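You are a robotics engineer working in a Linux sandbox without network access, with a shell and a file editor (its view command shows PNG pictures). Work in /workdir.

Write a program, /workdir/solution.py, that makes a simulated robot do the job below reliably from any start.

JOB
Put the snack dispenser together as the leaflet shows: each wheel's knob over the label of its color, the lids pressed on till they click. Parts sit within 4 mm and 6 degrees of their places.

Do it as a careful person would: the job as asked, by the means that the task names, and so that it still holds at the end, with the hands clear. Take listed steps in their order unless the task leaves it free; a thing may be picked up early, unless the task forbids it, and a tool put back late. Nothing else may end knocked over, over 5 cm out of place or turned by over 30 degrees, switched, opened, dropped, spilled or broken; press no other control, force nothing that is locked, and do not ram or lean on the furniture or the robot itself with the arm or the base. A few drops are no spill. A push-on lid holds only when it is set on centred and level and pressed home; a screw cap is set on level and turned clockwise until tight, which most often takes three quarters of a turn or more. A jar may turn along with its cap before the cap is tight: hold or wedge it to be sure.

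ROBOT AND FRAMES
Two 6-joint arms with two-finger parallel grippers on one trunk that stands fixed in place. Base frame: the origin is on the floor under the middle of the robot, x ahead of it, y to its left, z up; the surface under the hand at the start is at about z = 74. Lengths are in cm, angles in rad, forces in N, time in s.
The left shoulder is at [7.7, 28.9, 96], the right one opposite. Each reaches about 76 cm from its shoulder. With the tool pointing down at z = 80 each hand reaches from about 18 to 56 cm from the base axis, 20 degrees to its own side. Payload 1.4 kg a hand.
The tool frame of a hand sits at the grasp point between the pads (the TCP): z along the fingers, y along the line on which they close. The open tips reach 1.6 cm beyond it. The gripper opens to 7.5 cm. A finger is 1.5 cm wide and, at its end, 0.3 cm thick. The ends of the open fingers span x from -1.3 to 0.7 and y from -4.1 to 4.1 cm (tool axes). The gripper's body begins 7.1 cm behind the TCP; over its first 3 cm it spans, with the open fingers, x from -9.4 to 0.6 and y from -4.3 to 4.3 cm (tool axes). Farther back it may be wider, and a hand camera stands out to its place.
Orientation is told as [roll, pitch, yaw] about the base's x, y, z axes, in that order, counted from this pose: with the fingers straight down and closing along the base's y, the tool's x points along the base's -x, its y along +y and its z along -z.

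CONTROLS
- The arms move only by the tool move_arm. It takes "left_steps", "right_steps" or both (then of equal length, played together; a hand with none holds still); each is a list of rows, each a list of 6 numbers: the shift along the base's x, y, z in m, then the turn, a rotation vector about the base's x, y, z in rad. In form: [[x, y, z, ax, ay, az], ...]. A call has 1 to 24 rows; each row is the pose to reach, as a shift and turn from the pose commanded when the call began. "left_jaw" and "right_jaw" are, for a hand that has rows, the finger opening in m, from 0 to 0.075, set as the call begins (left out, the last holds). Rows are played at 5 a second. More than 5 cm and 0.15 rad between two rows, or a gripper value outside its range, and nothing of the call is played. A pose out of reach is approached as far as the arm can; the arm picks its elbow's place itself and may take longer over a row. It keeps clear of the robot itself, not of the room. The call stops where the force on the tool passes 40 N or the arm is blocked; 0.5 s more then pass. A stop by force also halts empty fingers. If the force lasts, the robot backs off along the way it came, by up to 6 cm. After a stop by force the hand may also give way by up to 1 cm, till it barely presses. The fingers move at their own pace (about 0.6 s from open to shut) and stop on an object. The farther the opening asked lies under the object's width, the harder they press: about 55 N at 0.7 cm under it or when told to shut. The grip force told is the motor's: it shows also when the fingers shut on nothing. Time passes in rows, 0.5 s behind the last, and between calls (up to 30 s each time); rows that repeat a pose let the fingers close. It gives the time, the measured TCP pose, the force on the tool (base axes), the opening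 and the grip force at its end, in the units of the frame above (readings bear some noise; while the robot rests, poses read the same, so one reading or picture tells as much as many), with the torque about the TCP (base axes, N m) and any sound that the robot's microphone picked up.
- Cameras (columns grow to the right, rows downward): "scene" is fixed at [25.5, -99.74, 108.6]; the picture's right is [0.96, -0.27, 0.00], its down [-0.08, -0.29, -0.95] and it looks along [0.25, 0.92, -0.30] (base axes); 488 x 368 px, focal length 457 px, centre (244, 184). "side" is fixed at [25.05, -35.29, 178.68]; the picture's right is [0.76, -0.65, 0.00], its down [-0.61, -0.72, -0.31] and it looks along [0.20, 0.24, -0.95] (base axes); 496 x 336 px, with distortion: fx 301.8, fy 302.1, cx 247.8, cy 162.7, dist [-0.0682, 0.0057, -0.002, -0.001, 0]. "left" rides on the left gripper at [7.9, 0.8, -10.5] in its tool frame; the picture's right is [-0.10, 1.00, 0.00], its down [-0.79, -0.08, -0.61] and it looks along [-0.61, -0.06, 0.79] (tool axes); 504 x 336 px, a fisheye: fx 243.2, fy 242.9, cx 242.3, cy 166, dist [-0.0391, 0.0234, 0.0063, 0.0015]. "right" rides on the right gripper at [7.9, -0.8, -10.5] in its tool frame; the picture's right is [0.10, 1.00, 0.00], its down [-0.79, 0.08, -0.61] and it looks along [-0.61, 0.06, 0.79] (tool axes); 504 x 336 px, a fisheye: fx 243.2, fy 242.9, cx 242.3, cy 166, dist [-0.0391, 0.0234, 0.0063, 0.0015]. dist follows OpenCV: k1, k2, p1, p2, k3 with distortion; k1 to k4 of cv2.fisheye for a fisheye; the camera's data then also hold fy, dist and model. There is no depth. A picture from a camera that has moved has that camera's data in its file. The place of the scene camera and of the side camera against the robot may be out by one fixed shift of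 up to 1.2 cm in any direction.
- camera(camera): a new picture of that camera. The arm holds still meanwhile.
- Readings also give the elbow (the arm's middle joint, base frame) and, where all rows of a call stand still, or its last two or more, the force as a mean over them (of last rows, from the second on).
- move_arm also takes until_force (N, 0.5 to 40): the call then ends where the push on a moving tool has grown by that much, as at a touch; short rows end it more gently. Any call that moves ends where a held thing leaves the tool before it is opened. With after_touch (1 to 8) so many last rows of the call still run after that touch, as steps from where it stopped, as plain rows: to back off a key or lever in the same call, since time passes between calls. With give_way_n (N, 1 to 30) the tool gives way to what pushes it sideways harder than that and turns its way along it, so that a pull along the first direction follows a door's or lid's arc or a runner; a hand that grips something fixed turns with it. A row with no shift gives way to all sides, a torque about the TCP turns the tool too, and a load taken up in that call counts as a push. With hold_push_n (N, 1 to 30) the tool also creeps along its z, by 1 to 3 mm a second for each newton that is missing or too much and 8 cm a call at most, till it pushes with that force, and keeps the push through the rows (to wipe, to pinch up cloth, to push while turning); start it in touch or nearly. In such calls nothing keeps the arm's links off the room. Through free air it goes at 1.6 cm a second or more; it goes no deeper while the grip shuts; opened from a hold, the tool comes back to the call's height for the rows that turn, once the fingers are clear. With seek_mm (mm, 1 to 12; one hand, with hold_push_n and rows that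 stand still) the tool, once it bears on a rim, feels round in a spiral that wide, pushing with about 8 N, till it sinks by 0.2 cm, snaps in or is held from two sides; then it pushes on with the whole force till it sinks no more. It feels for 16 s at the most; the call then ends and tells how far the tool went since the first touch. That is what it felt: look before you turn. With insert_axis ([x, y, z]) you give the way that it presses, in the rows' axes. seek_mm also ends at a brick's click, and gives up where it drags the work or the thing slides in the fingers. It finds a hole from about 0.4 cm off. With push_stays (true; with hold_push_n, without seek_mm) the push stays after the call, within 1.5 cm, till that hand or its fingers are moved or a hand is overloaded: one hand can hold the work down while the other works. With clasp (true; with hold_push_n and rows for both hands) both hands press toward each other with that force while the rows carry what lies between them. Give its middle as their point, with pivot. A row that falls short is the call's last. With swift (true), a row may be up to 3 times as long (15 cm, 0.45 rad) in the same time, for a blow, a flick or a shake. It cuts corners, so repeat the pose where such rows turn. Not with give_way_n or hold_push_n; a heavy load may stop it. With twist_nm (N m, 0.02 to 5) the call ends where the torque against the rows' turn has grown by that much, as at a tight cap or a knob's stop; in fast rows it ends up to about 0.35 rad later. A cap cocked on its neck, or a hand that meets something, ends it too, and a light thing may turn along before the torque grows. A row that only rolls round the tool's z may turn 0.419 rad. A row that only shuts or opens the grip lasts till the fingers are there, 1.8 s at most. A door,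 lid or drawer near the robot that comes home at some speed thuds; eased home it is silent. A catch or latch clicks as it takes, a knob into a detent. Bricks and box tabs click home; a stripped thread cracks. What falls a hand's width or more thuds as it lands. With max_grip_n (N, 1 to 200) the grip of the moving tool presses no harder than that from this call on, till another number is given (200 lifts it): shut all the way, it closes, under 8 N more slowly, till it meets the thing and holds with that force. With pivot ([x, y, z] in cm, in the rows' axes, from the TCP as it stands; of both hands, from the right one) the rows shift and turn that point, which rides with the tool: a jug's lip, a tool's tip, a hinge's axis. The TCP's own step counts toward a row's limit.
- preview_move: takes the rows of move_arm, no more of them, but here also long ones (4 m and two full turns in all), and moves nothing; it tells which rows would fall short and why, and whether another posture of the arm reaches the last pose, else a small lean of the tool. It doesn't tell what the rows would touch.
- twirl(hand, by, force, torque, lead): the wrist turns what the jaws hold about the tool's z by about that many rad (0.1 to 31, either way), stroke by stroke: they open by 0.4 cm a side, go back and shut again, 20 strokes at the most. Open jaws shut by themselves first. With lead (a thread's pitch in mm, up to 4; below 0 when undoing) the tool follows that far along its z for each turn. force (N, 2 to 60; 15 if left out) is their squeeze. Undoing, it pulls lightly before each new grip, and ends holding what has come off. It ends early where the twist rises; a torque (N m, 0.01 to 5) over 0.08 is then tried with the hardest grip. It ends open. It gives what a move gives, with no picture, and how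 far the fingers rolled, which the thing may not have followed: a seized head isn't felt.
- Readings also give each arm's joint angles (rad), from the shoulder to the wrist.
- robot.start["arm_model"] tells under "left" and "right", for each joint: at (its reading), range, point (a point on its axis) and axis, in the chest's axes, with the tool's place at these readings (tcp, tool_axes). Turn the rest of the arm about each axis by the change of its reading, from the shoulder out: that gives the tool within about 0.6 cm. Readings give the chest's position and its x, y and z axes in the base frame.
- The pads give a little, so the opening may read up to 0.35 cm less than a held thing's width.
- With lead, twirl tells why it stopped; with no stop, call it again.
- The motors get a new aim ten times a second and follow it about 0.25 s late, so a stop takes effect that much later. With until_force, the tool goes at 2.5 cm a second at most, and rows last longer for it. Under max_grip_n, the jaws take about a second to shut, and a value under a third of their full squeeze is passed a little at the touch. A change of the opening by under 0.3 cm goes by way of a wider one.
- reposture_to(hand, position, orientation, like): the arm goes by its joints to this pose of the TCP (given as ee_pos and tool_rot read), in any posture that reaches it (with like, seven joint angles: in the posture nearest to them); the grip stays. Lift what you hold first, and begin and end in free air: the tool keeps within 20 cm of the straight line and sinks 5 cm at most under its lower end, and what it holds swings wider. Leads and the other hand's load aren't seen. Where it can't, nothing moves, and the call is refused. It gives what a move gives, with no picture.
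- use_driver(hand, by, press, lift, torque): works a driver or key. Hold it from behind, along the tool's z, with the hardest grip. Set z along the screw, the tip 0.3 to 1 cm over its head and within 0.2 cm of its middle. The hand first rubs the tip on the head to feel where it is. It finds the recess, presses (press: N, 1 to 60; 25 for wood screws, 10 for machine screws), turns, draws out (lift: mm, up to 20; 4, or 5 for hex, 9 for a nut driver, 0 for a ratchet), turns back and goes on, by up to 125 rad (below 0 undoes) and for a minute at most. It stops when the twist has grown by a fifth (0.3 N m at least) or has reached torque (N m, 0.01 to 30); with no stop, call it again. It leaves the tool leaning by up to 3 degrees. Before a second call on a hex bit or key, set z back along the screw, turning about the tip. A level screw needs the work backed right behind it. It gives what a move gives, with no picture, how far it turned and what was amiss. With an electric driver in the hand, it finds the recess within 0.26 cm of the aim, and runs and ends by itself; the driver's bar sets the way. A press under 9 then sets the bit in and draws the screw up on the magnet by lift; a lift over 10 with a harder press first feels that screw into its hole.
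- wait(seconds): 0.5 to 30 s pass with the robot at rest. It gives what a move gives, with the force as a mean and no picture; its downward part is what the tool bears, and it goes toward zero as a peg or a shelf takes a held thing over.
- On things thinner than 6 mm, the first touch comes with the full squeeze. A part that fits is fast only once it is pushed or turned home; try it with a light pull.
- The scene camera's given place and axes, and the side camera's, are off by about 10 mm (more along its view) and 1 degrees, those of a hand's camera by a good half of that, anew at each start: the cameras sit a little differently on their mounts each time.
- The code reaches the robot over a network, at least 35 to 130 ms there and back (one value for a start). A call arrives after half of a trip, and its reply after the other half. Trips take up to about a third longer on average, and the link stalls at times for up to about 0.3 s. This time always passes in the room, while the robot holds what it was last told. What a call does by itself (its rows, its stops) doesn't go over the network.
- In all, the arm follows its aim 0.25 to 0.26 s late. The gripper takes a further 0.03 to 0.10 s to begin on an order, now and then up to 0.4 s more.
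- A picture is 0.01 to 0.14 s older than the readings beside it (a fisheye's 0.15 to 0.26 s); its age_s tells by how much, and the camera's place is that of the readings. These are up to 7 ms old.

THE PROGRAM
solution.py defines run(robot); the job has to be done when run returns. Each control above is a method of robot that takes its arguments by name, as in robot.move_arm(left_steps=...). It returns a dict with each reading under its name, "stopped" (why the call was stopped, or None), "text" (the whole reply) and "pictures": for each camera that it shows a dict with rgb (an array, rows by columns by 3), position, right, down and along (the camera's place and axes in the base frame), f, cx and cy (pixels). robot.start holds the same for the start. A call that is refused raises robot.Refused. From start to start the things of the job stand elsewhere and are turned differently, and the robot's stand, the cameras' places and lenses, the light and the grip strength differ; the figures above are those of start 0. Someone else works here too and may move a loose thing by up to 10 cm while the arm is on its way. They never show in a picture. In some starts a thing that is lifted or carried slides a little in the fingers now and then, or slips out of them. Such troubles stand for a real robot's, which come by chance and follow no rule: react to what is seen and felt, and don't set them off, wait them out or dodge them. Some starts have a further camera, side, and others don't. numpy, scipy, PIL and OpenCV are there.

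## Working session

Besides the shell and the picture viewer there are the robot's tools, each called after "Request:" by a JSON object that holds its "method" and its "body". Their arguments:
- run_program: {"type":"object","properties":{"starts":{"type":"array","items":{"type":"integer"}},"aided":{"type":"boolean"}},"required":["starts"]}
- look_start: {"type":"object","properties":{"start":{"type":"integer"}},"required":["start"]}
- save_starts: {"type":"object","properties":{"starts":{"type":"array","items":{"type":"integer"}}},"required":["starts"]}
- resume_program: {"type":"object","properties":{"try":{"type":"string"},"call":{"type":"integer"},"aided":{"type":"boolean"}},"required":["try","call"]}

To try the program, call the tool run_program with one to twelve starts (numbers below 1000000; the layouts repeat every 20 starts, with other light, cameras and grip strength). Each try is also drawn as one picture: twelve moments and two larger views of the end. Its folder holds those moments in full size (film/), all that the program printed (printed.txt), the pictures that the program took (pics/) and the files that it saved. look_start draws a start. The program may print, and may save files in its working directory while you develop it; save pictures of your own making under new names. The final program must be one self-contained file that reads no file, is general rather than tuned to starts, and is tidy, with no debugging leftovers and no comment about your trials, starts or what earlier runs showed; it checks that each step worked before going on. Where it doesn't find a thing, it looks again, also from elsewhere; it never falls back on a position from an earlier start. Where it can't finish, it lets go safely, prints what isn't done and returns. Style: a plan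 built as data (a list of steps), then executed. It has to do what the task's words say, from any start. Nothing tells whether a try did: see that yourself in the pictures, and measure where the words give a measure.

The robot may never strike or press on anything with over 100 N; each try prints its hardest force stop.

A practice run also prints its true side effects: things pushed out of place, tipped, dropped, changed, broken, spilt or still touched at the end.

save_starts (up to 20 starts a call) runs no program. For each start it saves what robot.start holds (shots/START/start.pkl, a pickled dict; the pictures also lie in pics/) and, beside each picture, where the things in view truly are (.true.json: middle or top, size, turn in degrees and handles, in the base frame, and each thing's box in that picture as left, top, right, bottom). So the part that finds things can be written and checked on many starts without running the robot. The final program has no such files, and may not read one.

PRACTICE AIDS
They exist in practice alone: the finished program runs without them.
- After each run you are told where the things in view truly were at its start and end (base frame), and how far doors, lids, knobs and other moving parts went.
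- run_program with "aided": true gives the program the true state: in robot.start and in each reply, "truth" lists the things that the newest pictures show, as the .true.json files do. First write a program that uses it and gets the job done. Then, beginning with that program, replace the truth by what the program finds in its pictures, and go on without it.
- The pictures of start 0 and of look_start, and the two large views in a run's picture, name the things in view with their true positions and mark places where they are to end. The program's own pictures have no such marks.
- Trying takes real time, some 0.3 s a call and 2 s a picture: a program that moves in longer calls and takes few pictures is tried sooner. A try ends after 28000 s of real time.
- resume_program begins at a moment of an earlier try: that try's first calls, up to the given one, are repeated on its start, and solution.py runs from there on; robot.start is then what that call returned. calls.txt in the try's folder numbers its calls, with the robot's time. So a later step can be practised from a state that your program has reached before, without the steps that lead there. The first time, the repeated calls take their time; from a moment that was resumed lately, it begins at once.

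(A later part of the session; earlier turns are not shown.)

```bash
cd /workdir/dev; cat src/4_world.py src/6_move.py src/7_find.py
```

```text
# --------------------------------------------------------------- world model

def variances(shift, turn):
    """A twist's covariance from its deviations in cm and degrees."""
    return np.diag(np.r_[np.broadcast_to(shift, 3), np.broadcast_to(turn, 3) * DEG] ** 2)


class Node:
    """A frame whose pose T in its parent is estimated."""
    size = 6
    slope = np.eye(6)

    def __init__(self, parent, T):
        self.parent, self.T = parent, T

    def nudge(self, step):
        self.T = twist(self.T, step)


class Chain(Node):
    """An arm's joints, read with offsets and sagging under the arm's weight."""
    size = 9

    def __init__(self, parent, hand, reading):
        self.parent, self.hand, self.reading = parent, hand, reading
        self.errors = np.r_[np.zeros(6), 0.1 * DEG, 0.1 * DEG, 0.9 * DEG]

    def offsets(self, q, errors):
        sag = errors[..., 6:] * sag_torques(q)
        return errors[..., :6] + sag @ np.eye(6)[1:4]

    def bent(self, q, errors):
        return shifted(forward(self.hand, q + self.offsets(q, errors)), -shoulder(self.hand))

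    @property
    def T(self):
        return self.bent(inverse(self.hand, self.reading), self.errors)

    @property
    def slope(self):
        here = self.T
        near = self.bent(inverse(self.hand, self.reading), self.errors + 1e-5 * np.eye(9))
        return np.array([gap(T, here) for T in near]).T / 1e-5

    def nudge(self, step):
        self.errors = self.errors + step


class Thing(Node):
    """A part. Its parent is None on the table, the tool in a hand, or the foot once it is fitted."""

    def __init__(self, kind, T):
        super().__init__(None, T)
        self.kind, self.shape = kind, SHAPES[kind]
        self.side = self.home = self.grasp = None
        self.gone = False


Arm = namedtuple('Arm', 'base chain tool camera')
Trace = namedtuple('Trace', 'kind T')


class World:
    SLACK = variances(0.07, 0.15)
    NUDGED = variances((0.25, 0.25, 0.01), (0.1, 0.1, 2.5))
    IN_HAND = variances((0.2, 0.05, 0.2), (1, 3, 1))
    SEATED = variances(0.06, 1)

    def __init__(self, start):
        self.nodes, self.things, self.arms, self.widths = [], [], {}, {}
        self.P = np.zeros((0, 0))
        self.table, self.greys, self.traces = None, {}, []
        for hand in SIDE:
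            reading = read_pose(start, hand)
            base = self.add(Node(None, pose(p=shoulder(hand))), variances(0.7, 1.0))
            chain = self.add(Chain(base, hand, reading), np.diag(np.r_[[2.3] * 6, 0.05, 0.07, 0.5] * DEG) ** 2)
            tool = self.add(Node(chain, np.eye(4)), self.SLACK)
            mount = inv(reading) @ camera_pose(start['pictures'][hand])
            self.arms[hand] = Arm(base, chain, tool, self.add(Node(tool, mount), variances(0.45, 0.4)))
            self.widths[hand] = start[hand + '_width']

    def add(self, node, spread):
        node.span = slice(len(self.P), len(self.P) + node.size)
        self.nodes.append(node)
        self.P = block_diag(self.P, spread)
        return node

    def put(self, kind, T, spread):
        self.things.append(self.add(Thing(kind, T), spread))
        return self.things[-1]

    def forget(self, thing):
        """Drops a thing, and what is fitted to it, from the model. A trace of each stays till the search is over."""
        for other in [other for other in self.things if thing in (other, other.parent)]:
            self.traces.append(Trace(other.kind, self.where(other)))
            self.things.remove(other)

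    def last_seen(self):
        """The spots of the table over which the missing kinds were last known to be."""
        spots = {trace.kind: np.r_[trace.T[:2, 3], TABLE] for trace in self.traces}
        return [spots[kind] for kind in self.missing() if kind in spots][:2]

    def bodies(self, *but):
        return [(thing.shape.boxes, self.where(thing)) for thing in self.things if thing not in but]

    def all(self, kind):
        return [thing for thing in self.things if thing.kind == kind]

    def missing(self):
        return [kind for kind, count in PARTS.items() if len(self.all(kind)) < count and kind not in FIXTURES]

    def inland(self, points):
        """How far points lie inside the table's outline."""
        return -(points[..., :2] @ self.table[:, :2].T + self.table[:, 2]).max(-1)

    def loosen(self, node, spread):
        self.P[node.span, node.span] += spread

    def may_turn(self, node, point, degrees):
        """Allows for a turn about the upright through a point."""
        step = both_ways(self.where(node.parent)).T @ lever(self.where(node)[:3, 3] - point)[:, 5] * degrees * DEG
        self.loosen(node, np.outer(step, step))

    def reset(self, node, parent, T, spread):
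        """Gives the node a pose that owes nothing to earlier pictures."""
        node.parent, node.T = parent, T
        self.P[node.span] = self.P[:, node.span] = 0
        self.loosen(node, spread)

    def locate(self, node):
        """The node's pose in the room, and its twist per change of the state."""
        if node is None:
            return np.eye(4), np.zeros((6, len(self.P)))
        above, J = self.locate(node.parent)
        T = above @ node.T
        J = lever(T[:3, 3] - above[:3, 3]) @ J
        J[:, node.span] += both_ways(above) @ node.slope
        return T, J

    def where(self, node):
        return np.eye(4) if node is None else self.where(node.parent) @ node.T

    def between(self, node, other):
        """The node's pose, and the slope of its twist against the other node."""
        (T, J), (base, K) = self.locate(node), self.locate(other)
        return T, J - lever(T[:3, 3] - base[:3, 3]) @ K

    def hand_over(self, node, parent):
        """Changes the node's parent and keeps what is known of its pose."""
        T, J = self.between(node, parent)
        above = self.where(parent)
        change = np.eye(len(self.P))
        change[node.span] = both_ways(above).T @ J
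        self.P = change @ self.P @ change.T
        node.parent, node.T = parent, inv(above) @ T

    def update(self, A, info, pull):
        """Takes in evidence about the twist A @ state."""
        gain = self.P @ A.T @ np.linalg.inv(np.eye(len(A)) + info @ A @ self.P @ A.T)
        step = gain @ pull
        self.P = self.P - gain @ info @ A @ self.P
        self.P = (self.P + self.P.T) / 2
        for node in self.nodes:
            node.nudge(step[node.span])

    def read(self, reply):
        """Takes new readings. The farther an arm went, the less its slack is the same."""
        for hand, arm in self.arms.items():
            reading = read_pose(reply, hand)
            moved = gap(reading, arm.chain.reading)
            same = np.exp(-norm(moved[:3]) / 12 - norm(moved[3:]) / 0.6 - 0.01)
            arm.chain.reading, self.widths[hand] = reading, reply[hand + '_width']
            arm.tool.T = twist(np.eye(4), same * gap(arm.tool.T, np.eye(4)))
            self.P[arm.tool.span] *= same
            self.P[:, arm.tool.span] *= same
            self.loosen(arm.tool, (1 - same ** 2) * self.SLACK)

    def tool(self, hand):
        return self.where(self.arms[hand].tool)

    def tool_at(self, hand, q):
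        """Where the tool truly is when the joints read q."""
        arm = self.arms[hand]
        return arm.base.T @ arm.chain.bent(q, arm.chain.errors) @ arm.tool.T

    def joints(self, hand, T):
        """What the joints read when the tool truly is at T."""
        arm = self.arms[hand]
        q = true = inverse(hand, shifted(inv(arm.base.T) @ T @ inv(arm.tool.T), shoulder(hand)))
        for _ in range(3):
            q = true - arm.chain.offsets(q, arm.chain.errors)
        return np.where(true[..., 2:3] > 0.1 - KINK, q, JOINT_LOW)

    def held(self, hand):
        return next((thing for thing in self.things if thing.parent is self.arms[hand].tool), None)

    def hands(self):
        return [(hand_solid(round(self.widths[hand], 1)), self.tool(hand)) for hand in SIDE]

    def hiders(self, but=None):
        return self.hands() + [(thing.shape, self.where(thing)) for thing in self.things if thing is not but]

    def see_fingers(self, hand, view):
        arm = self.arms[hand]
        if self.widths[hand] > 1.8 and not self.held(hand):
            view.T = self.where(arm.camera)
            T, A = self.between(arm.tool, arm.camera)
            fit = view.fit(finger_outline(round(self.widths[hand], 2)), T, A @ self.P @ A.T, [])
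            if fit and fit.support > 0.55:
                self.update(A, fit.info, fit.pull)

    def see(self, hand, view, thing, slips):
        """Fits one thing and updates the state. A slip is a spread by which it may have moved unseen."""
        camera = self.arms[hand].camera
        view.T = self.where(camera)
        T, A = self.between(thing, camera)
        known, axes, hiders = A @ self.P @ A.T, A[:, thing.span], self.hiders(thing)
        fit = None
        for slip in slips:
            loose = known + axes @ slip @ axes.T
            fit = view.fit(thing.shape, T, loose, hiders)
            if fit is None or fit.count < 10:
                return None
            if margin(thing, fit) > 0:
                if likelihood(loose, fit) > likelihood(known, fit) + 3:
                    self.loosen(thing, slip)
                self.update(A, fit.info, fit.pull)
                break
        return fit


def both_ways(T):
    return np.kron(np.eye(2), T[:3, :3])


def likelihood(spread, fit):
    M = np.eye(6) + fit.info @ spread
    return 0.5 * fit.pull @ spread @ np.linalg.solve(M, fit.pull) - 0.5 * np.linalg.slogdet(M)[1]


def margin(thing, fit):
    """By how much more of a thing's edges were found than chance would give. Long straight edges match easily."""
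    return fit.support - (0.47 if thing.kind in ('foot', 'bridge', 'block') else 0.36) - 0.9 / np.sqrt(fit.count)


# -------------------------------------------------------------------- motion

def line(T, step, shift, turn):
    """Poses from T along a twist, no farther apart than the shift and the turn."""
    count = 1 + int(max(norm(step[:3]) / shift, norm(step[3:]) / turn))
    return [twist(T, step * (k + 1) / count) for k in range(count)]


class Mover:
    """Moves the arms to true poses and keeps the world model up to date."""

    def __init__(self, robot):
        self.robot, self.reply = robot, robot.start
        self.world = World(robot.start)
        self.planner = Planner(self.world)
        self.aims = {hand: self.reading(hand) for hand in SIDE}
        self.sounds = []

    def reading(self, hand):
        return read_pose(self.reply, hand)

    def play(self, hand, aims, jaw=None, **options):
        """Plays poses as the arm reads them. Tells whether all were played."""
        if jaw is not None:
            options[hand + '_jaw'] = jaw / 100
        aims = [T for before, aim in zip([self.aims[hand], *aims], aims) for T in line(before, gap(aim, before), 4.8, 0.145)]
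        for first in range(0, len(aims), 24):
            part = aims[first:first + 24]
            options[hand + '_steps'] = [(gap(T, self.aims[hand]) * [0.01, 0.01, 0.01, 1, 1, 1]).tolist() for T in part]
            try:
                self.reply = self.robot.move_arm(**options)
            except self.robot.Refused as refusal:
                raise Trouble('a move was refused: %s' % refusal)
            self.world.read(self.reply)
            self.sounds += [text for text in self.reply['text'].splitlines() if text.startswith('heard')]
            cut_short = self.reply['stopped'] or 'out of reach' in self.reply['text']
            self.aims[hand] = self.reading(hand) if cut_short else part[-1]
            if cut_short:
                if 'left the tool' in self.reply['text']:
                    self.lose(hand)
                return False
        return True

    def lose(self, hand):
        """Notes that the load is gone, and lifts the hand off where it may have landed."""
        thing = self.world.held(hand)
        if thing:
            above = shifted(self.world.tool(hand), LIFT * UP)
            roomy = self.planner.gap_at(hand, above) > 0
            self.world.forget(thing)
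            if roomy:
                self.slide(hand, above)
            raise Trouble('the %s is no longer in the hand' % NAMES[thing.kind])

    def joints_for(self, hand, T):
        q = self.world.joints(hand, T)
        if (q <= JOINT_LOW).any() or (q >= JOINT_HIGH).any():
            raise Trouble('a place is out of the %s arm\'s reach' % hand)
        return q

    def aim_for(self, hand, T):
        return forward(hand, self.joints_for(hand, T))

    def travel(self, hand, T, jaw=None):
        """Goes to T by a free way, and sets the fingers on the way where they have room."""
        for _ in range(3):
            start, goal = inverse(hand, self.reading(hand)), self.joints_for(hand, T)
            openings = [self.world.widths[hand]] + [jaw] * (jaw is not None)
            self.aims[hand] = self.reading(hand) if self.hang(hand) > 0.4 else self.aims[hand]
            rows = self.planner.route(hand, start, goal, max(openings))
            room = np.min([self.planner.room(hand, opening, 2.0)(np.r_[[start], rows[:-1]]) for opening in openings], 0)
            split = np.argmax(room.clip(max=2)) if np.ptp(openings) > 0.3 else 0
            aims = forward(hand, rows)
            if self.play(hand, aims[:split]) and self.play(hand, aims[split:], jaw):
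                return
            if 'force' in str(self.reply['stopped']):
                break
        raise Trouble('the %s arm was stopped on its way' % hand)

    def hang(self, hand):
        return norm(gap(self.aims[hand], self.reading(hand))[:3])

    def shift(self, hand, step, pace=1.0, **options):
        """Moves the aim by a twist, in a straight line."""
        return self.play(hand, line(self.aims[hand], step, pace, 0.08), **options)

    def slide(self, hand, T, pace=1.0, **options):
        """Goes straight to T, making up for how far the arm now hangs off its aim."""
        return self.shift(hand, gap(self.aim_for(hand, T), self.reading(hand)), pace, **options)

    def settle(self, hand, T, point=(0, 0, 0), upright=1.0):
        """Corrects the aim till the tool rests at T; `point` is where, in the tool's frame, that matters most."""
        for gain in (0.7, 0.6, 0.5, 0.5, 0.4):
            tool = self.world.tool(hand)
            error = (place(T, [point]) - place(tool, [point]))[0] * [1, 1, upright]
            if norm(error) < 0.09 and norm(gap(T, tool)[3:]) < 0.7 * DEG:
                return
            self.shift(hand, gain * gap(self.aim_for(hand, T), self.reading(hand)) * [1, 1, upright, 1, 1, 1])

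    def creep(self, hand, poses, point):
        """Goes down through near poses, making up part of the lag at each, till the point is held up."""
        for before, T in zip(poses, poses[1:]):
            last = self.aim_for(hand, before)
            self.shift(hand, gap(self.aim_for(hand, T), last) + 0.6 * gap(last, self.reading(hand)), 0.3)
            if (place(self.world.tool(hand), [point]) - place(T, [point]))[0, 2] > 0.65:
                return

    def jaw(self, hand, opening, **options):
        self.play(hand, [self.aims[hand]] * 4, opening, **options)
        return self.reply[hand + '_width']

    def picture(self, hand):
        self.play(hand, [self.aims[hand]])
        return View(self.robot.camera(camera=hand)['pictures'][hand])


# ------------------------------------------------------------------- finding

Shot = namedtuple('Shot', 'hand view reply')
VOXELS = np.stack(np.meshgrid(np.arange(8.0, 96), np.arange(-76.0, 77), TABLE + 0.5 + np.arange(11), indexing='ij'), -1)
GROUND = VOXELS[:, :, 0] - 0.5 * UP
SLOPES = np.array(list(product((0, 0.07, -0.07, 0.15, -0.15, 0.3, -0.3, 0.55, -0.55), repeat=2)))


def spread_over(volume, points):
    """For each spot of the ground, the volume's mean over the points set there."""
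    cells = np.floor(points + [0.5, 0.5, 0]).astype(int)
    return np.mean([np.roll(volume[:, :, k], (-i, -j), (0, 1)) for i, j, k in cells if 0 <= k < volume.shape[2]], 0)


def cells(points):
    """The nearest spots of the ground, as indices."""
    return tuple(np.moveaxis(np.clip(np.round(points - GROUND[0, 0])[..., :2], 0, np.array(GROUND.shape[:2]) - 1), -1, 0)
                 .astype(int))


def heights(bodies, ceiling):
    """For each spot of the ground, the top of what begins under the ceiling."""
    tops = GROUND[..., 2].copy()
    for boxes, T in bodies:
        for box in boxes:
            points = place(T, box_skin(box, 0.6))
            if points[:, 2].min() < TABLE + ceiling:
                np.maximum.at(tops, cells(points), points[:, 2])
    return tops


def settled(shape, poses, tops):
    """The poses, tipped and raised or lowered till the shape rests on what is under it."""
    middles = place(poses, [shape.middle])
    skins = place(poses, shape.skin[::1 + len(shape.skin) // 100])
    lifts = np.array([(tops[cells(skin)] - skin[:, 2] - SLOPES @ (skin - middle)[:, :2].T).max(1)
                      for skin, middle in zip(skins, middles)])
    steps = np.zeros((len(poses), 6))
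    steps[:, 3:5] = np.arctan(SLOPES[lifts.argmin(1)])[:, ::-1] * [1, -1]
    tipped = twisted(poses, steps)
    return shifted(tipped, (middles - place(tipped, [shape.middle]))[:, 0] + lifts.min(1)[:, None] * UP)


def best_poses(kind, poses, views, freedom, rng):
    """Improves the poses at random, as far as they are free to change, till they lie on the pictures' edges."""
    for level, keep, size in ((0, 150, 0.6), (0, 60, 0.4), (1, 40, 0.2), (1, 40, 0.1), (1, 40, 0)):
        scores = sum(view.rate(level, SHAPES[kind], poses, mask) for view, mask in views)
        best = poses[np.argsort(-scores)[:keep]]
        steps = rng.normal(0, np.multiply(size, freedom), (20 * len(best), 6))
        poses = np.r_[best, twisted(best.repeat(20, 0), steps)]
    if kind == 'leg':
        best = [T @ pose(rz(np.arctan2(-T[2, 1], -T[2, 0]))) for T in best]
    return [T for k, T in enumerate(best) if all(norm(gap(T, U) * [1, 1, 1, 3, 3, 3]) > 0.7 for U in best[:k])][:2]


class Finder:
    """Finds things in a set of pictures: their colours suggest poses, and their edges decide."""
    STANDING = variances((1, 1, 0.01), (0.1, 0.1, 9))
    LYING = variances((0.3, 0.3, 0.01), (0.1, 0.1, 3))
    LEANING = variances(0.3, 3)

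    def __init__(self, world, shots):
        self.world, self.shots = world, shots

    def replay(self, world, shots):
        for shot in shots:
            world.read(shot.reply)
            shot.view.T = world.where(world.arms[shot.hand].camera)
            yield shot

    def tones(self, points):
        """For each picture: its hand, which points no known thing covers, and their tones."""
        world = self.world
        for shot in self.replay(world, self.shots):
            outlines = [place(world.where(thing), thing.shape.skin) for thing in world.things]
            yield shot.hand, *shot.view.sample(points.reshape(-1, 3), world.hands(), outlines)

    def evidence(self, kind, points):
        """For each point, how far the pictures agree that it shows this kind of surface."""
        votes, count = np.zeros((2, points.size // 3))
        for hand, keep, tones in self.tones(points):
            votes[keep] += likeness(tones - self.world.greys[hand], kind) - 0.3
            count[keep] += 1
        return (votes / (count + 1.5)).reshape(points.shape[:-1])

    def learn_table(self):
        """Takes the table's tones, as each camera shows them, and its outline."""
        samples = list(self.tones(GROUND[(abs(GROUND[..., 0] - 48) < 14) & (abs(GROUND[..., 1]) < 46)]))
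        self.world.greys = {hand: np.median(np.vstack([tones for eye, _, tones in samples if eye == hand]), 0)
                            for hand in SIDE}
        bare = cv2.morphologyEx(np.uint8(self.evidence('table', GROUND) > 0.15), cv2.MORPH_OPEN, np.ones((3, 3)))
        self.world.table = ConvexHull(GROUND[bare > 0][:, :2]).equations

    def by_colour(self, kind):
        """For each of the spots where the colours best suit a kind, some upright poses there."""
        volume, shape = self.evidence(kind, VOXELS), SHAPES[kind]
        poses = [pose(rz(yaw * DEG)) @ RESTS[kind][0] for yaw in AROUND]
        maps = []
        for T in poses:
            body = place(T, shape.body)
            halo = place(T, shape.skin)[::1 + len(shape.skin) // 120]
            halo += 2 * unit(halo * [1, 1, 0])
            halo = halo[Obstacles([(shape.boxes, T)]).clearance(halo[:, None], 0) > 0.7]
            maps.append(spread_over(volume, body) - 0.6 * np.maximum(spread_over(volume, halo), -0.1))
        maps = np.where(self.world.inland(GROUND) > -1, maps, -1)
        for _ in range(4):
            best = maps.max(0)
            near = norm(GROUND - GROUND[np.unravel_index(best.argmax(), best.shape)]) < 4.5
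            scores = maps[:, near].max(1)
            if scores.max() > 0.08:
                yield [shifted(poses[k], GROUND[near][maps[k][near].argmax()]) for k in np.argsort(-scores)[:24]
                       if scores[k] > 0.6 * scores.max()]
            maps[:, near] = -1

    def masks(self):
        """For each picture, where it shows no edge of a known thing."""
        world, masks = self.world, []
        for shot in self.replay(world, self.shots):
            mask = np.ones(shot.view.size[::-1] + 2, np.uint8)
            for thing in world.things:
                pixels = shot.view.edges(thing.shape, world.where(thing), world.hiders(thing)).pixels
                mask[tuple(pixels.round().astype(int).T[::-1] + 1)] = 0
            masks.append(cv2.erode(mask, cv2.getStructuringElement(cv2.MORPH_ELLIPSE, (7, 7))))
        return masks

    def strange_spots(self):
        """Spots of the table, some way apart, where the pictures agree on edges that nothing known explains."""
        votes, count = np.zeros((2, GROUND.size // 3))
        points = GROUND.reshape(-1, 3) + 1.5 * UP
        for mask, shot in zip(self.masks(), self.replay(self.world, self.shots)):
            busy = cv2.GaussianBlur(shot.view.edge_maps[1].max(0).astype(np.float32) * mask, (0, 0), 6)
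            keep = shot.view.sample(points, self.world.hiders())[0]
            votes[keep] += np.log(0.02 + busy[tuple(shot.view.pixels(points[keep]).round().astype(int).T[::-1])]) + 4
            count[keep] += 1
        within = (self.world.inland(points) > 3.5) & (norm(abs(points[:, :2]) - shoulder('left')[:2]) < 72)
        nearness = sum(np.exp(-norm(points - spot) / 20) for spot in self.world.last_seen())
        scores, spots = within * votes / (count + 2) * (1 + nearness), []
        for _ in range(4):
            spots.append(points[scores.argmax()])
            scores[norm(points - spots[-1]) < 8] = 0
        return spots

    def by_edges(self, kind, spots):
        """For each spot, the poses near it that best explain unknown edges: flat on the table, then on other things."""
        world, rng, masks = self.world, np.random.default_rng(len(self.world.nodes)), self.masks()
        tops = [heights(world.bodies(), ceiling) for ceiling in (3, 40)]
        for spot in spots:
            around = spot + rng.uniform([-5, -5, 0], [5, 5, 3], (60, 3))
            clarity = [len(shot.view.sample(around, world.hiders())[0]) / norm(shot.view.T[:3, 3] - spot)
                       for shot in self.replay(world, self.shots)]
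            views = [(self.shots[k].view, masks[k]) for k in np.argsort(clarity)[-6:]]
            draws = rng.normal([*spot[:2], np.pi / 2], [4, 4, 1], (2500, 3))
            halves = [np.vstack([np.array([on_table(turn, *draw) for draw in draws]) @ rest for rest in RESTS[kind]])
                      for turn in HALF_TURN]
            yield [T for flat in halves for T in best_poses(kind, flat, views, [1, 1, 0, 0, 0, 0.16], rng)]
            poses = []
            for flat, top in product(halves, tops):
                leaning = settled(SHAPES[kind], flat, top)
                leaning = leaning[abs(leaning - flat).max((1, 2)) > 0.3]
                poses += best_poses(kind, leaning, views, [1, 1, 0.4, 0.08, 0.08, 0.16], rng) if len(leaning) else []
            yield poses

    def margins(self, world, thing, most=None):
        """Fits a thing in the pictures that show it best. Gives the margins of the first four fits."""
        clarity = [shot.view.edges(thing.shape, world.where(thing), world.hiders(thing)).weights.sum()
                   for shot in self.replay(world, self.shots)]
        slip, margins = 0.3 * world.SEATED if thing.parent else 0.1 * world.NUDGED, []
        for shot in self.replay(world, [self.shots[k] for k in np.argsort(clarity)[::-1][:most]]):
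            fit = world.see(shot.hand, shot.view, thing, [slip])
            margins += [margin(thing, fit)] if fit else []
            if len(margins) == 2 and max(margins) < -0.03:
                break
        return margins[:4]

    def check(self, things):
        """Forgets those that the pictures speak against; less readily while a missing part may cover them."""
        world = self.world
        least = -0.15 if world.missing() else 0.02
        for thing in [thing for kind in PARTS for thing in things if thing.kind == kind != 'leaflet']:
            margins = self.margins(world, thing) if thing in world.things else []
            if margins and max(margins) < (-0.15 if thing.parent else least):
                world.forget(thing)
            thing.gone = False

    def spread(self, kind, T):
        """How far a guessed pose may be off. One that is flat on the table stays so."""
        if all((abs(T - on_table(rest, 0, 0, 0))[2] > (0.01, 0.01, 0.01, 0.45)).any() for rest in RESTS[kind]):
            return self.LEANING
        return self.STANDING if T[2, 2] > 0.9 else self.LYING

    def find(self, kind, likely, guesses, least):
        """Adds a thing of this kind to the world, if there is one at a likely pose or a guessed one."""
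        known, best = Obstacles(self.world.bodies()), None
        for poses in chain([likely], guesses):
            for T in poses:
                world, spread = deepcopy(self.world), self.spread(kind, T)
                thing = world.put(kind, T, spread)
                score = np.mean([0] + self.margins(world, thing, 4))
                if poses is likely:
                    score -= self.taken(thing)
                else:
                    apart = known.clearance(place(thing.T, thing.shape.body)[:, None], 0).mean()
                    score -= (apart < 0.5) + 0.02 * (spread is self.LEANING)
                if score > least:
                    least, best = score, (thing.T if kind == 'leaflet' else T, spread)
            if best and least > (0.06 if poses is likely else 0.12):
                break
        if best is None:
            return None
        thing = self.world.put(kind, *best)
        if kind != 'leaflet':
            self.margins(self.world, thing)
        return thing

    def taken(self, thing):
        return any(norm(gap(self.world.where(other), thing.T)[:3]) < 1.5 for other in self.world.all(thing.kind))

    def labels(self, foot):
        """On which side of the foot each wheel's colour is shown."""
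        patch = np.array(list(product(np.linspace(-3.4, 3.4, 12), LABEL_Y + np.linspace(-0.9, 0.9, 4), [LABEL_Z + 0.05])))

        def tone(side):
            points = place(foot.T, patch + [side * CHUTE_X, 0, 0])
            tones = [shot.view.sample(points, self.world.hiders())[1] - self.world.greys[shot.hand]
                     for shot in self.replay(self.world, self.shots)]
            return np.vstack(tones + [np.zeros((20, 3))]).mean(0)
        warmer, greener = (tone(1) - tone(-1))[1:]
        for side in (-1, 1):
            if side * warmer > 0.2 and side * greener < -0.07:
                return {'orange': side, 'green': -side}
        return {}
```

```bash
cd /workdir/dev; cat src/5_plan.py src/9_main.py
```

```text
# -------------------------------------------------------------------- grasps

Grasp = namedtuple('Grasp', 'T width opening cost')


class Obstacles:
    """Boxes, from (boxes, pose) pairs."""

    def __init__(self, bodies):
        self.boxes = [(T[:3, :3], T[:3, :3] @ box.mean(1) + T[:3, 3], (box[:, 1] - box[:, 0]) / 2)
                      for boxes, T in bodies for box in np.asarray(boxes, float)]

    def clearance(self, centres, radii, most=4.0):
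        """The least gap, up to `most`, for each set of balls."""
        gaps = np.full(centres.shape[:2], float(most))
        radii = np.broadcast_to(radii, gaps.shape)
        x, y, z = np.ascontiguousarray(centres.transpose(2, 0, 1))
        for R, middle, half in self.boxes:
            reach = abs(R) @ half + most
            near = np.nonzero((z - radii < middle[2] + reach[2]) & (abs(x - middle[0]) - radii < reach[0])
                              & (abs(y - middle[1]) - radii < reach[1]))
            out = abs((centres[near] - middle) @ R) - half
            distance = norm(np.maximum(out, 0)) + np.minimum(out.max(-1), 0)
            gaps[near] = np.minimum(gaps[near], distance - radii[near])
        return gaps.min(1)


def way_out(T, distance):
    """Tool poses drawn back from a grasp, a little steeper than along the fingers."""
    return shifted(T, distance * unit(0.3 * UP - T[..., :3, 2]))


def grasp(point, heading, tilt, width, floor=0.0, cost=0.0, margin=1.6, roll=0):
    """The tool's pose on a part, drawn back until the open fingertips are above `floor`."""
    opening = min(7.5, width + margin)
    T = pose(ry(roll * DEG)) @ tool_pose(point, heading * DEG, tilt * DEG)
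    tips = place(T, list(product((-0.7, 0.7), both(opening / 2 + 0.3), (1.6,))))
    T = shifted(T, T[:3, 2] * max(0, floor - tips[:, 2].min()) / T[2, 2])
    return Grasp(T, width, opening, cost + ((tilt - 15) / 45) ** 2 + (roll / 30) ** 2)


def clear_of(kind, grasps):
    """The grasps in which the open hand keeps off the part itself."""
    part = Obstacles([(SHAPES[kind].boxes, pose())])

    def clearance(g):
        balls = hand_balls(round(g.opening, 1))
        tools = np.array([way_out(g.T, distance) for distance in (0, 1.2, 2.5)])
        return part.clearance(place(tools, balls[:, :3]), balls[:, 3]).min()
    return [g for g in grasps if clearance(g) > 0.1]


def fallen_grasps(kind, rest, points, width, cost, tilts=range(-15, 61, 15), margin=1.6):
    """From above, across a part that lies in one of its rests. The points are given as it lies."""
    grasps = [grasp(point, heading, tilt, width, 0.35, cost + k / 2, margin)
              for (k, point), heading, tilt in product(enumerate(points), (0, 180), tilts)]
    return clear_of(kind, [g._replace(T=inv(RESTS[kind][rest]) @ g.T) for g in grasps])


def wheel_grasps(kind, paddles, span):
    """By the knob; or, only to bring it nearer, across the paddles or by one of them."""
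    floor = 0.3 - RESTS[kind][0][2, 3]
    knob, others = [], []
    for heading, tilt in product((-90, 90), (-30, -20, -10, 0, 15, 30, 37, 44)):
        ahead = tool_pose((0, 0, 0), heading * DEG, tilt * DEG)[:3, 2]
        point = (0, -3.35 if heading > 0 else -3.15, 0) - 0.8 * ahead
        knob += [grasp(point, heading, tilt, 2.5, floor, 0, 1.2, roll) for roll in (-25, -12, 0, 12, 25)]
    for heading, tilt in product((-90, 90), (0, 15, 30, 45)):
        ahead = tool_pose((0, 0, 0), heading * DEG, tilt * DEG)[:3, 2]
        others.append(grasp((0, 0.9, 0.3), heading, tilt, span, floor, 3))
        others += [grasp((0, 0.9, 1.15) - 1.6 * ahead, heading, tilt, 0.2, floor, 4, 1.2, roll)
                   for roll in both(180 / paddles)]
    return clear_of(kind, knob) + others


def canister_grasps():
    """Across the canister or by one of its end walls; if it lies, also by the spout."""
    across = [grasp(rz(heading * DEG) @ [-2.0 * np.sign(tilt) * (abs(tilt) > 50), 0, 9], heading, tilt, 5.86)
              for heading in (0, 180) for tilt in range(-70, 81, 10)]
    wall = [grasp(rz(heading * DEG) @ [0.5 * (tilt > 50), side * 4.07, 10.4 + 0.5 * (tilt > 50)],
                  heading, tilt, 0.3, cost=2, margin=2)
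            for heading, tilt, side in product((90, 270), (0, 15, 30, 45, 55, 62, 69), (-1, 1))]
    mouth = [grasp(rz(heading * DEG) @ [1.2, side * 4.07, 11.1], heading, tilt, 0.3, cost=2, margin=2)
             for heading, tilt, side in product((90, 270), (-25, -35, -45, -55), (-1, 1))]
    return (clear_of('canister', across + wall + mouth) + fallen_grasps('canister', 1, [(1, 0, 7), (-2, 0, 7)], 5.84, 2)
            + fallen_grasps('canister', 2, [(-6.3, 0, 4.4), (-6.7, 0, 4.4)], 4.9, 6, (40, 50, 60)))


def leg_grasps():
    standing = [grasp((0, 0, 7), heading, tilt, 2.0, margin=2) for heading, tilt in product(AROUND, range(10, 51, 10))]
    points = [(x, 0, 1.2) for x in (1.3, -0.2, 2.8, -1.7, -3.2)]
    return standing + fallen_grasps('leg', 1, points, 2.0, 1) + fallen_grasps('leg', 1, points, 2.0, 6, margin=0.8)


def chute_grasps():
    standing = [grasp((0, 0, 7.2), heading, tilt, 5.6 if heading % 180 else 5.2, cost=0 if heading % 180 else 0.5)
                for heading, tilt in product((0, 90, 180, 270), range(-60, 81, 10))]
    points = [(1.5, 0, 4), (-1, 0, 4)]
    return clear_of('chute', standing) + fallen_grasps('chute', 1, points, 5.2, 2) + fallen_grasps('chute', 2, points, 5.6, 2)


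def bridge_grasps():
    """Across the middle; or, only to bring it clear, nearer an end or by a rail."""
    middle = [grasp((0, 0, 1.2), heading, tilt, 5.6, 0.3) for heading, tilt in product((0, 180), range(-20, 41, 10))]
    holds = [((x, 0, 1.2), 5.6) for x in (-8, -4, 4, 8)]
    holds += [((x, y, 1.2), 0.95) for x, y in product(both(CHUTE_X), both(2.33))]
    others = [grasp(point, heading, tilt, width, 0.3, 3 + abs(point[0]))
              for (point, width), heading, tilt in product(holds, (0, 180), (-15, 0, 15, 30))]
    return clear_of('bridge', middle) + others


AROUND = range(0, 360, 15)
GRASPS = {
    'foot': clear_of('foot', [grasp((x, 0, 3.3), heading, tilt, 3.1, 2.1)
                              for x, heading, tilt in product(both(SOCKET_X), AROUND, (0, 15, 30, 45))]),
    'leg': leg_grasps(),
    'bridge': bridge_grasps(),
    'chute': chute_grasps(),
    'canister': canister_grasps(),
    'lid': [grasp((0, 0, 2.4), heading, tilt, 2.1, 1.25) for heading, tilt in product(AROUND, (0, 10, 20, 30, 40))],
    'orange': wheel_grasps('orange', 4, 3.2),
    'green': wheel_grasps('green', 6, 4.2),
}
PUSHES = [grasp(0.9 * UP - 1.6 * tool_pose(UP, heading * DEG, tilt * DEG)[:3, 2], heading, tilt, 0, 0.5, margin=0.1)
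          for heading, tilt in product(AROUND[::2], (0, 20, 40, 60))]

# Where the parts go in the foot's frame, how deep they go into what, and the turns that look the same.
Seat = namedtuple('Seat', 'x y z depth into turns')
HALF_TURN = [pose(), pose(rz(np.pi))]
WHEEL_SEAT = Seat(CHUTE_X, -0.87, 14.5, 5.7, 'chute', [pose()])
SEATS = {'leg': Seat(SOCKET_X, 0, 1.6, 2.2, 'foot', [pose(rz(a * DEG)) for a in AROUND]),
         'bridge': Seat(0, 0, 10.1, 2.0, 'leg', HALF_TURN),
         'chute': Seat(CHUTE_X, 0, 9.3, 2.4, 'bridge', HALF_TURN),
         'orange': WHEEL_SEAT, 'green': WHEEL_SEAT,
         'canister': Seat(CHUTE_X, 0, 16.85, 1.25, 'chute', HALF_TURN),
         'lid': Seat(CHUTE_X, 0, 27.45, 0.65, 'canister', HALF_TURN)}
HOVER, LIFT, BACK_OFF = 1.8, 3.5, 5.0


def swing(end, turn, run):
    """A drag of the foot by one socket. Its far end only follows, so the grip need not turn it."""
    far = np.array([-13.0 * end, 0, 0])
    path = [pose(rz(t * turn), far + t * run * np.sinc(t * turn / 2 / np.pi) * rz(t * turn / 2)[:, 0]) @ pose(p=-far)
            for t in np.linspace(0, 1, 9)]
    return Swing(end, np.array(path), 0.5 + abs(run) / 30 + abs(turn) / 3)


Swing = namedtuple('Swing', 'end path cost')
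SWINGS = [swing(end, turn * DEG, run) for end, turn, run in product((-1, 1), range(-70, 71, 10), range(-12, 13, 3))
          if turn or run]


def seat_pose(kind, side):
    seat = SEATS[kind]
    return pose(p=(side * seat.x, seat.y, seat.z))


CORNER_FIRST = [(-0.3, 0.5, 9, 0), (-0.3, 0, 9, 0), (-0.3, -0.55, 9, 0), (0.3, -0.6, 9, 0), (0.3, -0.7, 7, 3),
                (0.3, -0.78, 5, -3), (0.3, -0.85, 3, 3), (0.3, -0.9, 1.5, -3), (0.2, -1, 0, 0), (0.1, -1.3, 0, 0),
                (0, -1.65, 0, 0)]


@lru_cache
def ways_in(kind, side):
    """Lists of poses, in the seat's frame, that lead a part home.

    The canister's spout fits closely: one corner dips in and feels for the chute's corner, then it rocks upright.
    """
    depth = SEATS[kind].depth
    if kind != 'canister':
        heights = np.r_[depth + np.array([0.8, 0.5, 0.2]), np.linspace(depth - 0.35, 0.2, 1 + int(depth + 0.4)), -0.4]
        return np.array([[pose(p=height * UP) for height in heights]])
    ways = []
    for toward in np.array([(side, -1, 0), (side, 1, 0)]):
        corner, hinge = toward * [2.45, 2.23, 0], np.cross(UP, toward)
        ways.append([pose(rz(yaw * DEG) @ rot(hinge * lean * DEG), corner + ahead * toward + (depth + up) * UP)
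                     @ pose(p=-corner) for ahead, up, lean, yaw in CORNER_FIRST])
    return np.array(ways)


def on_table(rest, x, y, yaw):
    return pose(rz(yaw), (x, y, TABLE)) @ rest


# ---------------------------------------------------------- room for the arm

STAND = [[(-40, 15), both(45), (0, 90)], [(-40, 7), both(23), (0, 150)],
         [(-40, 14.5), (23, 37), (0, 104)], [(-40, 14.5), (-37, -23), (0, 104)]]
JOINT_REACH = np.array([45, 45, 35, 22, 20, 12])
LINK_BALLS = np.array([[1, 0, 0, 5], [0.7, 0.3, 0, 4], [0.4, 0.6, 0, 4], [0, 1, 0, 4.5], [0, 0.5, 0.5, 4], [0, 0, 1, 4]])


def arm_balls(hand, q, T, opening):
    balls = hand_balls(round(opening, 1))
    links = LINK_BALLS[:, :3] @ skeleton(hand, q)
    return np.concatenate([place(T, balls[:, :3]), links], -2), np.r_[balls[:, 3], LINK_BALLS[:, 3]]


def strain(q):
    """Grows toward the ends of the joints' ranges, and as the elbow straightens."""
    spare = np.minimum(q - JOINT_LOW, JOINT_HIGH - q).min(-1)
    bend = q[..., 2] + KINK
    return np.where((spare > 0.05) & (bend > 0.25), 0.01 / spare.clip(0.05) ** 2 + 0.1 / bend.clip(0.25) ** 3, np.inf)


class Planner:
    def __init__(self, world):
        self.world = world
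        self.rng = np.random.default_rng(0)
        self.failures = Counter()

    def bodies(self, *but):
        return self.world.bodies(*but) + [(SHAPES[trace.kind].boxes, trace.T) for trace in self.world.traces]

    def costs(self, hand, grasps, T, rise, others, mates=(), only=True):
        """For each grasp, the cost of holding a part at T and `rise` above it, and of coming or going empty.

        The hand may pass close to the part's mates, and keeps farther from the others.
        """
        cost = np.full(len(grasps), np.inf)
        index = np.flatnonzero(np.broadcast_to(only, len(grasps)))
        if not len(index):
            return cost
        tools = T @ np.array([grasps[k].T for k in index])
        stages = np.stack([tools, shifted(tools, rise / 2 * UP), shifted(tools, rise * UP)]
                          + [way_out(tools, share * BACK_OFF) for share in (0.25, 0.6, 1)], 1)
        q = self.world.joints(hand, stages)
        effort = strain(q).max(1)
        openings = np.where(np.isfinite(effort), [grasps[k].opening for k in index], 0)
        for opening in np.unique(openings[openings > 0]):
            k = openings == opening
            centres, radii = arm_balls(hand, q[k], stages[k], opening)
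            centres, radii = centres.reshape(k.sum(), -1, 3), np.tile(radii, 6)
            wide = Obstacles(list(others) + [(STAND, pose())]).clearance(centres, radii, 2.5)
            tight = np.minimum(Obstacles(mates).clearance(centres, radii, 1.0), (centres[..., 2] - radii).min(1) - TABLE)
            cost[index[k]] = np.where((wide > 0.25) & (tight > 0.12),
                                      effort[k] + 0.3 / wide.clip(0.25) + 0.3 / wide.clip(0.25) ** 2 + 0.1 / tight.clip(0.12), np.inf)
        return cost

    def pick_costs(self, hand, thing, T=None, only=True, others=None):
        """The cost of each grasp for lifting a thing, where it is or at T."""
        grasps = GRASPS[thing.kind]
        built = [part for part in self.world.things if part.side is not None or part.kind == 'foot']
        others = self.bodies(thing, *built * (T is None)) if others is None else others
        mates = [(part.shape.boxes, self.world.where(part)) for part in built] if T is None else []
        T = self.world.where(thing) if T is None else T
        return (self.costs(hand, grasps, T, LIFT, others, mates, only)
                + [g.cost / 2 + self.failures[hand, id(g)] for g in grasps])

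    def entry_costs(self, hand, kind, side, T, grips):
        """For each of a part's ways into its seat at T, and each grip, the arm's strain."""
        return strain(self.world.joints(hand, T @ ways_in(kind, side)[:, ::3, None] @ grips)).max(1)

    def seat_costs(self, hand, kind, side, F, grasps, others, mates):
        """For each grasp, the least cost of seating a part with the foot at F, and the turn that gives it."""
        seat, T, grips = SEATS[kind], F @ seat_pose(kind, side), np.array([g.T for g in grasps])
        table = []
        for turn in seat.turns:
            entry = self.entry_costs(hand, kind, side, T, turn @ grips).min(0)
            table.append(entry / 4 + self.costs(hand, grasps, T @ turn, seat.depth + HOVER, others, mates, entry < 4))
        return np.min(table, 0) + [g.cost / 2 for g in grasps], np.argmin(table, 0)

    def spots(self, thing, avoid, count):
        """Free places on the table for a thing, upright or as it lies now."""
        up = self.world.where(thing)[2, :3]
        rests = RESTS[thing.kind]
        rests = [rests[0], max(rests, key=lambda rest: abs(rest[2, :3] @ up))]
        draws = self.rng.uniform([24, -50, -np.pi], [56, 50, np.pi], (20 * count, 3))
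        poses = np.array([on_table(rests[k % 3 // 2], *draw) for k, draw in enumerate(draws)])
        skins = place(poses, thing.shape.skin)
        free = (self.world.inland(skins).min(1) > 2.5) & (skins[..., 0] < 62).all(1)
        free[free] = Obstacles(self.bodies(thing) + list(avoid)).clearance(skins[free], 0) > 1.8
        return poses[free][:count]

    def vantage(self, hand, point, across):
        """A tool pose, with room round it, from which the hand's camera sees the point, best across a given line."""
        world = self.world
        mount = world.arms[hand].camera.T[:3, 3]
        toward = np.arctan2(*(point - shoulder(hand))[1::-1])
        tools, costs = [], []
        for distance, slope, swing, aside in product((26, 32, 38, 45), (15, 30, 45, 60), range(-90, 91, 15),
                                                     (-25, 0, 25)):
            heading = toward + swing * DEG
            T = tool_pose((0, 0, 0), heading + aside * DEG, (72 - slope) * DEG)
            tools.append(shifted(T, point - distance * rz(heading) @ ry(slope * DEG)[:, 0] - T[:3, :3] @ mount))
            costs.append(distance / 8 + abs(slope - 35) / 30 + abs(aside) / 60 + self.rng.uniform(0, 0.5)
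                         + 5 * (rz(heading)[:, 0] @ unit(across * [1, 1, 0])) ** 2)
        tools = np.array(tools)
        q = world.joints(hand, tools)
        costs = np.where(np.isfinite(strain(q)), costs + strain(q), np.inf)
        usable = np.flatnonzero(np.isfinite(costs) & (self.risk(hand, tools) == 0))
        usable = usable[self.room(hand, 3.0, 7.0)(q[usable]) > 6] if len(usable) else usable
        if not len(usable):
            return None
        ring = point + np.array(list(product(both(3.5), both(3.5), both(2))))
        other = [(hand_solid(7.5), world.tool(OTHER[hand]))]
        eyes = place(tools[usable], [mount])
        hiding = np.array([hidden(ring, eye[0], other).mean() for eye in eyes])
        sights = point + unit(eyes - point) * np.arange(6, 20, 1.5)[:, None]
        hiding += 1 - Obstacles(self.bodies()).clearance(sights, 0, 3).clip(0) / 3
        return tools[usable[np.argmin(costs[usable] + 4 * hiding)]]

    def roomy(self, hand, T):
        """The tool pose, or one a little back from it, if the hand has room there."""
        tools = np.array([shifted(T, step) for step in ([0, 0, 0], [-3, 0, 5], [-5, 0, 9])])
        q = self.world.joints(hand, tools)
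        gaps = Obstacles(self.bodies()).clearance(*arm_balls(hand, q, tools, 3.0), 5)
        return next(iter(tools[np.isfinite(strain(q)) & (gaps > 4)]), None)

    def room(self, hand, opening, most=4.0):
        """A function that gives the arm's clearance, with what it holds, for rows of joint angles."""
        world, other = self.world, OTHER[hand]
        held = world.held(hand)
        centres, radii = arm_balls(other, world.joints(other, world.tool(other)), world.tool(other), 7.5)
        cubes = [np.c_[c - r, c + r] for c, r in zip(centres, radii) if r > 2] + [world.tool(other)[:3, 3, None] + both(4)]
        obstacles = Obstacles(self.bodies(held) + [(STAND + cubes, pose())])
        load = place(held.T, held.shape.skin) if held else np.zeros((0, 3))

        def clearance(q):
            tools = world.tool_at(hand, q)
            centres, radii = arm_balls(hand, q, tools, opening)
            centres, radii = np.concatenate([centres, place(tools, load)], 1), np.r_[radii, np.zeros(len(load))]
            return np.minimum(obstacles.clearance(centres, radii, most), (centres[..., 2] - radii).min(1) - TABLE)
        return clearance

    def gap_at(self, hand, T):
        """The arm's clearance with the tool at T; below zero if it cannot go there."""
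        q = self.world.joints(hand, T)
        return self.room(hand, self.world.widths[hand])(q[None])[0] if np.isfinite(strain(q)) else -1.0

    def risk(self, hand, tools):
        """Grows as a load goes high, over things or near the table's edge, or a hand low while parts are missing."""
        world, held = self.world, self.world.held(hand)
        risk = np.maximum(TABLE + 18 - tools[:, 2, 3], 0) * bool(world.missing())
        if held:
            middle = place(tools @ held.T, [held.shape.middle])[:, 0]
            below = np.vstack([place(world.where(thing), thing.shape.body) for thing in world.things if thing is not held])
            apart = norm(middle[:, None, :2] - below[::3, :2]).min(1) - np.ptp(held.shape.body, axis=0).max() / 2
            risk += (middle[:, 2] - TABLE) / 10 + (12 - world.inland(middle)).clip(0) / 2 + (4 - apart).clip(0, 6) / 3
        return risk

    def route(self, hand, start, goal, opening):
        """Joint angles from start to goal, one set a row, spaced closer where there is little room."""
        clearance = self.room(hand, opening)
        ends = np.array([start, goal])
        spots, tight = forward(hand, ends)[:, :3, 3], clearance(ends)
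        for wanted in (2.5, 1.6, 1.0):
            def free(a, b):
                q = np.linspace(a, b, 2 + int(norm((b - a) * JOINT_REACH) / 1.5))
                away = norm(forward(hand, q)[:, None, :3, 3] - spots)
                needed = (np.minimum(tight - 0.2, 0.7 * tight) + wanted / 20 * away).min(1)
                return (clearance(q) > np.minimum(needed, wanted)).all()
            corners = [start, goal] if free(start, goal) else self.grow(hand, ends, free)
            if corners:
                short = corners[:1]
                while short[-1] is not corners[-1]:
                    later = corners[1 + [corner is short[-1] for corner in corners].index(True):]
                    short.append(next((c for c in later[:0:-1] if free(short[-1], c)), later[0]))
                return self.paced(hand, self.eased(hand, short, free), clearance)
        raise Trouble('no free way for the %s arm' % hand)

    def grow(self, hand, ends, free):
        """Grows paths from both ends, mostly upward, till two of them can be joined."""
        trees = [[[end]] for end in ends]
        for k in range(500):
            mine, other = trees[k % 2], trees[1 - k % 2]
            path = mine[self.rng.integers(len(mine))]
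            step = self.rng.uniform([-1, -0.7, 0], [0.4, 0.7, 1.3]) * self.rng.uniform(2, 14)
            q = path[-1] + (ends[1 - k % 2] - path[-1]) * self.rng.choice([0, 0, 0.2, 0.5])
            q = inverse(hand, shifted(forward(hand, q), step))
            q = np.clip(q, JOINT_LOW + [0.1, 0.1, 0.33, 0.1, 0.1, 0.1], JOINT_HIGH - 0.1)
            if len(path) < 5 and free(path[-1], q):
                mine.append(path + [q])
                for meeting in sorted(other, key=lambda p: norm((p[-1] - q) * JOINT_REACH))[:2]:
                    if free(q, meeting[-1]):
                        return (mine[-1] + meeting[::-1])[::-1 if k % 2 else 1]
        return None

    def eased(self, hand, corners, free):
        """Bends a free path toward less risk."""
        def cost(*path):
            q = np.vstack([np.linspace(a, b, 8) for a, b in zip(path, path[1:])])
            risk = self.risk(hand, self.world.tool_at(hand, q))
            return norm(np.diff(q, axis=0) * JOINT_REACH) @ (1 + (risk[1:] + risk[:-1]) / 2)

        if not (self.world.held(hand) or self.world.missing()):
            return corners
        path = corners[:1] + [q for a, b in zip(corners, corners[1:]) for q in np.linspace(a, b, 4)[1:]]
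        for k in self.rng.integers(1, len(path) - 1, 40 * len(path)):
            before, here, after = path[k - 1:k + 2]
            q = here + ((before + after) / 2 - here) * self.rng.choice([0, 0.3, 0.7])
            q = inverse(hand, shifted(forward(hand, q), self.rng.normal(0, 2, 3)))
            if (np.isfinite(strain(q)) and cost(before, q, after) < cost(before, here, after) - 0.3
                    and free(before, q) and free(q, after)):
                path[k] = q
        return path

    def paced(self, hand, corners, clearance):
        rows = []
        for a, b in zip(corners, corners[1:]):
            q = np.linspace(a, b, 40)
            tools = forward(hand, q)
            steps = np.array([gap(T, before) for T, before in zip(tools[1:], tools)])
            pace = np.clip(clearance(q[1:]), 1, 2.6 if self.world.held(hand) else 4) / 4
            time = np.r_[0, np.cumsum(np.maximum(norm(steps[:, :3]) / 4, norm(steps[:, 3:]) / 0.13) / pace + 1e-6)]
            marks = np.linspace(0, time[-1], 2 + int(time[-1]))[1:]
            rows += [a + (b - a) * share for share in np.interp(marks, time, np.linspace(0, 1, 40))] + [b]
        return np.array(rows)


# ---------------------------------------------------------------------- plan

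Step = namedtuple('Step', 'goal action arguments')
PLAN = [Step('clear the foot', Builder.clear_foot, ()),
        Step('bring the foot within reach', Builder.place_foot, ()),
        Step('fetch the parts from behind it', Builder.gather, ()),
        Step('stand the legs in the sockets', Builder.fit_all, ('leg',)),
        Step('set the bridge on the pegs', Builder.fit_all, ('bridge',)),
        Step('set the chutes into the bridge', Builder.fit_all, ('chute',)),
        Step('fit the orange wheel over its label', Builder.fit_all, ('orange',)),
        Step('fit the green wheel over its label', Builder.fit_all, ('green',)),
        Step('set the canisters on the chutes', Builder.fit_all, ('canister',)),
        Step('press on the lids', Builder.fit_all, ('lid',)),
        Step('check the dispenser', Builder.inspect, ())]
TRIES_PER_STEP = 6


def execute(builder, plan):
    """Does the steps in order. After trouble it looks round afresh and goes through them again.

    Gives the steps that are left undone.
    """
    troubles = Counter()
    while True:
        done = 0
        try:
            builder.free_hands()
            builder.survey()
            for step in plan:
                step.action(builder, *step.arguments)
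                done += 1
            return []
        except Trouble as trouble:
            print('Trouble:', trouble)
            troubles[done] += 1
            if troubles[done] == TRIES_PER_STEP:
                return plan[max(troubles):]


def run(robot):
    builder = Builder(robot)
    undone = execute(builder, PLAN)
    builder.withdraw()
    print('Not done: ' + '; '.join(step.goal for step in undone) if undone else 'The dispenser is assembled.')
```

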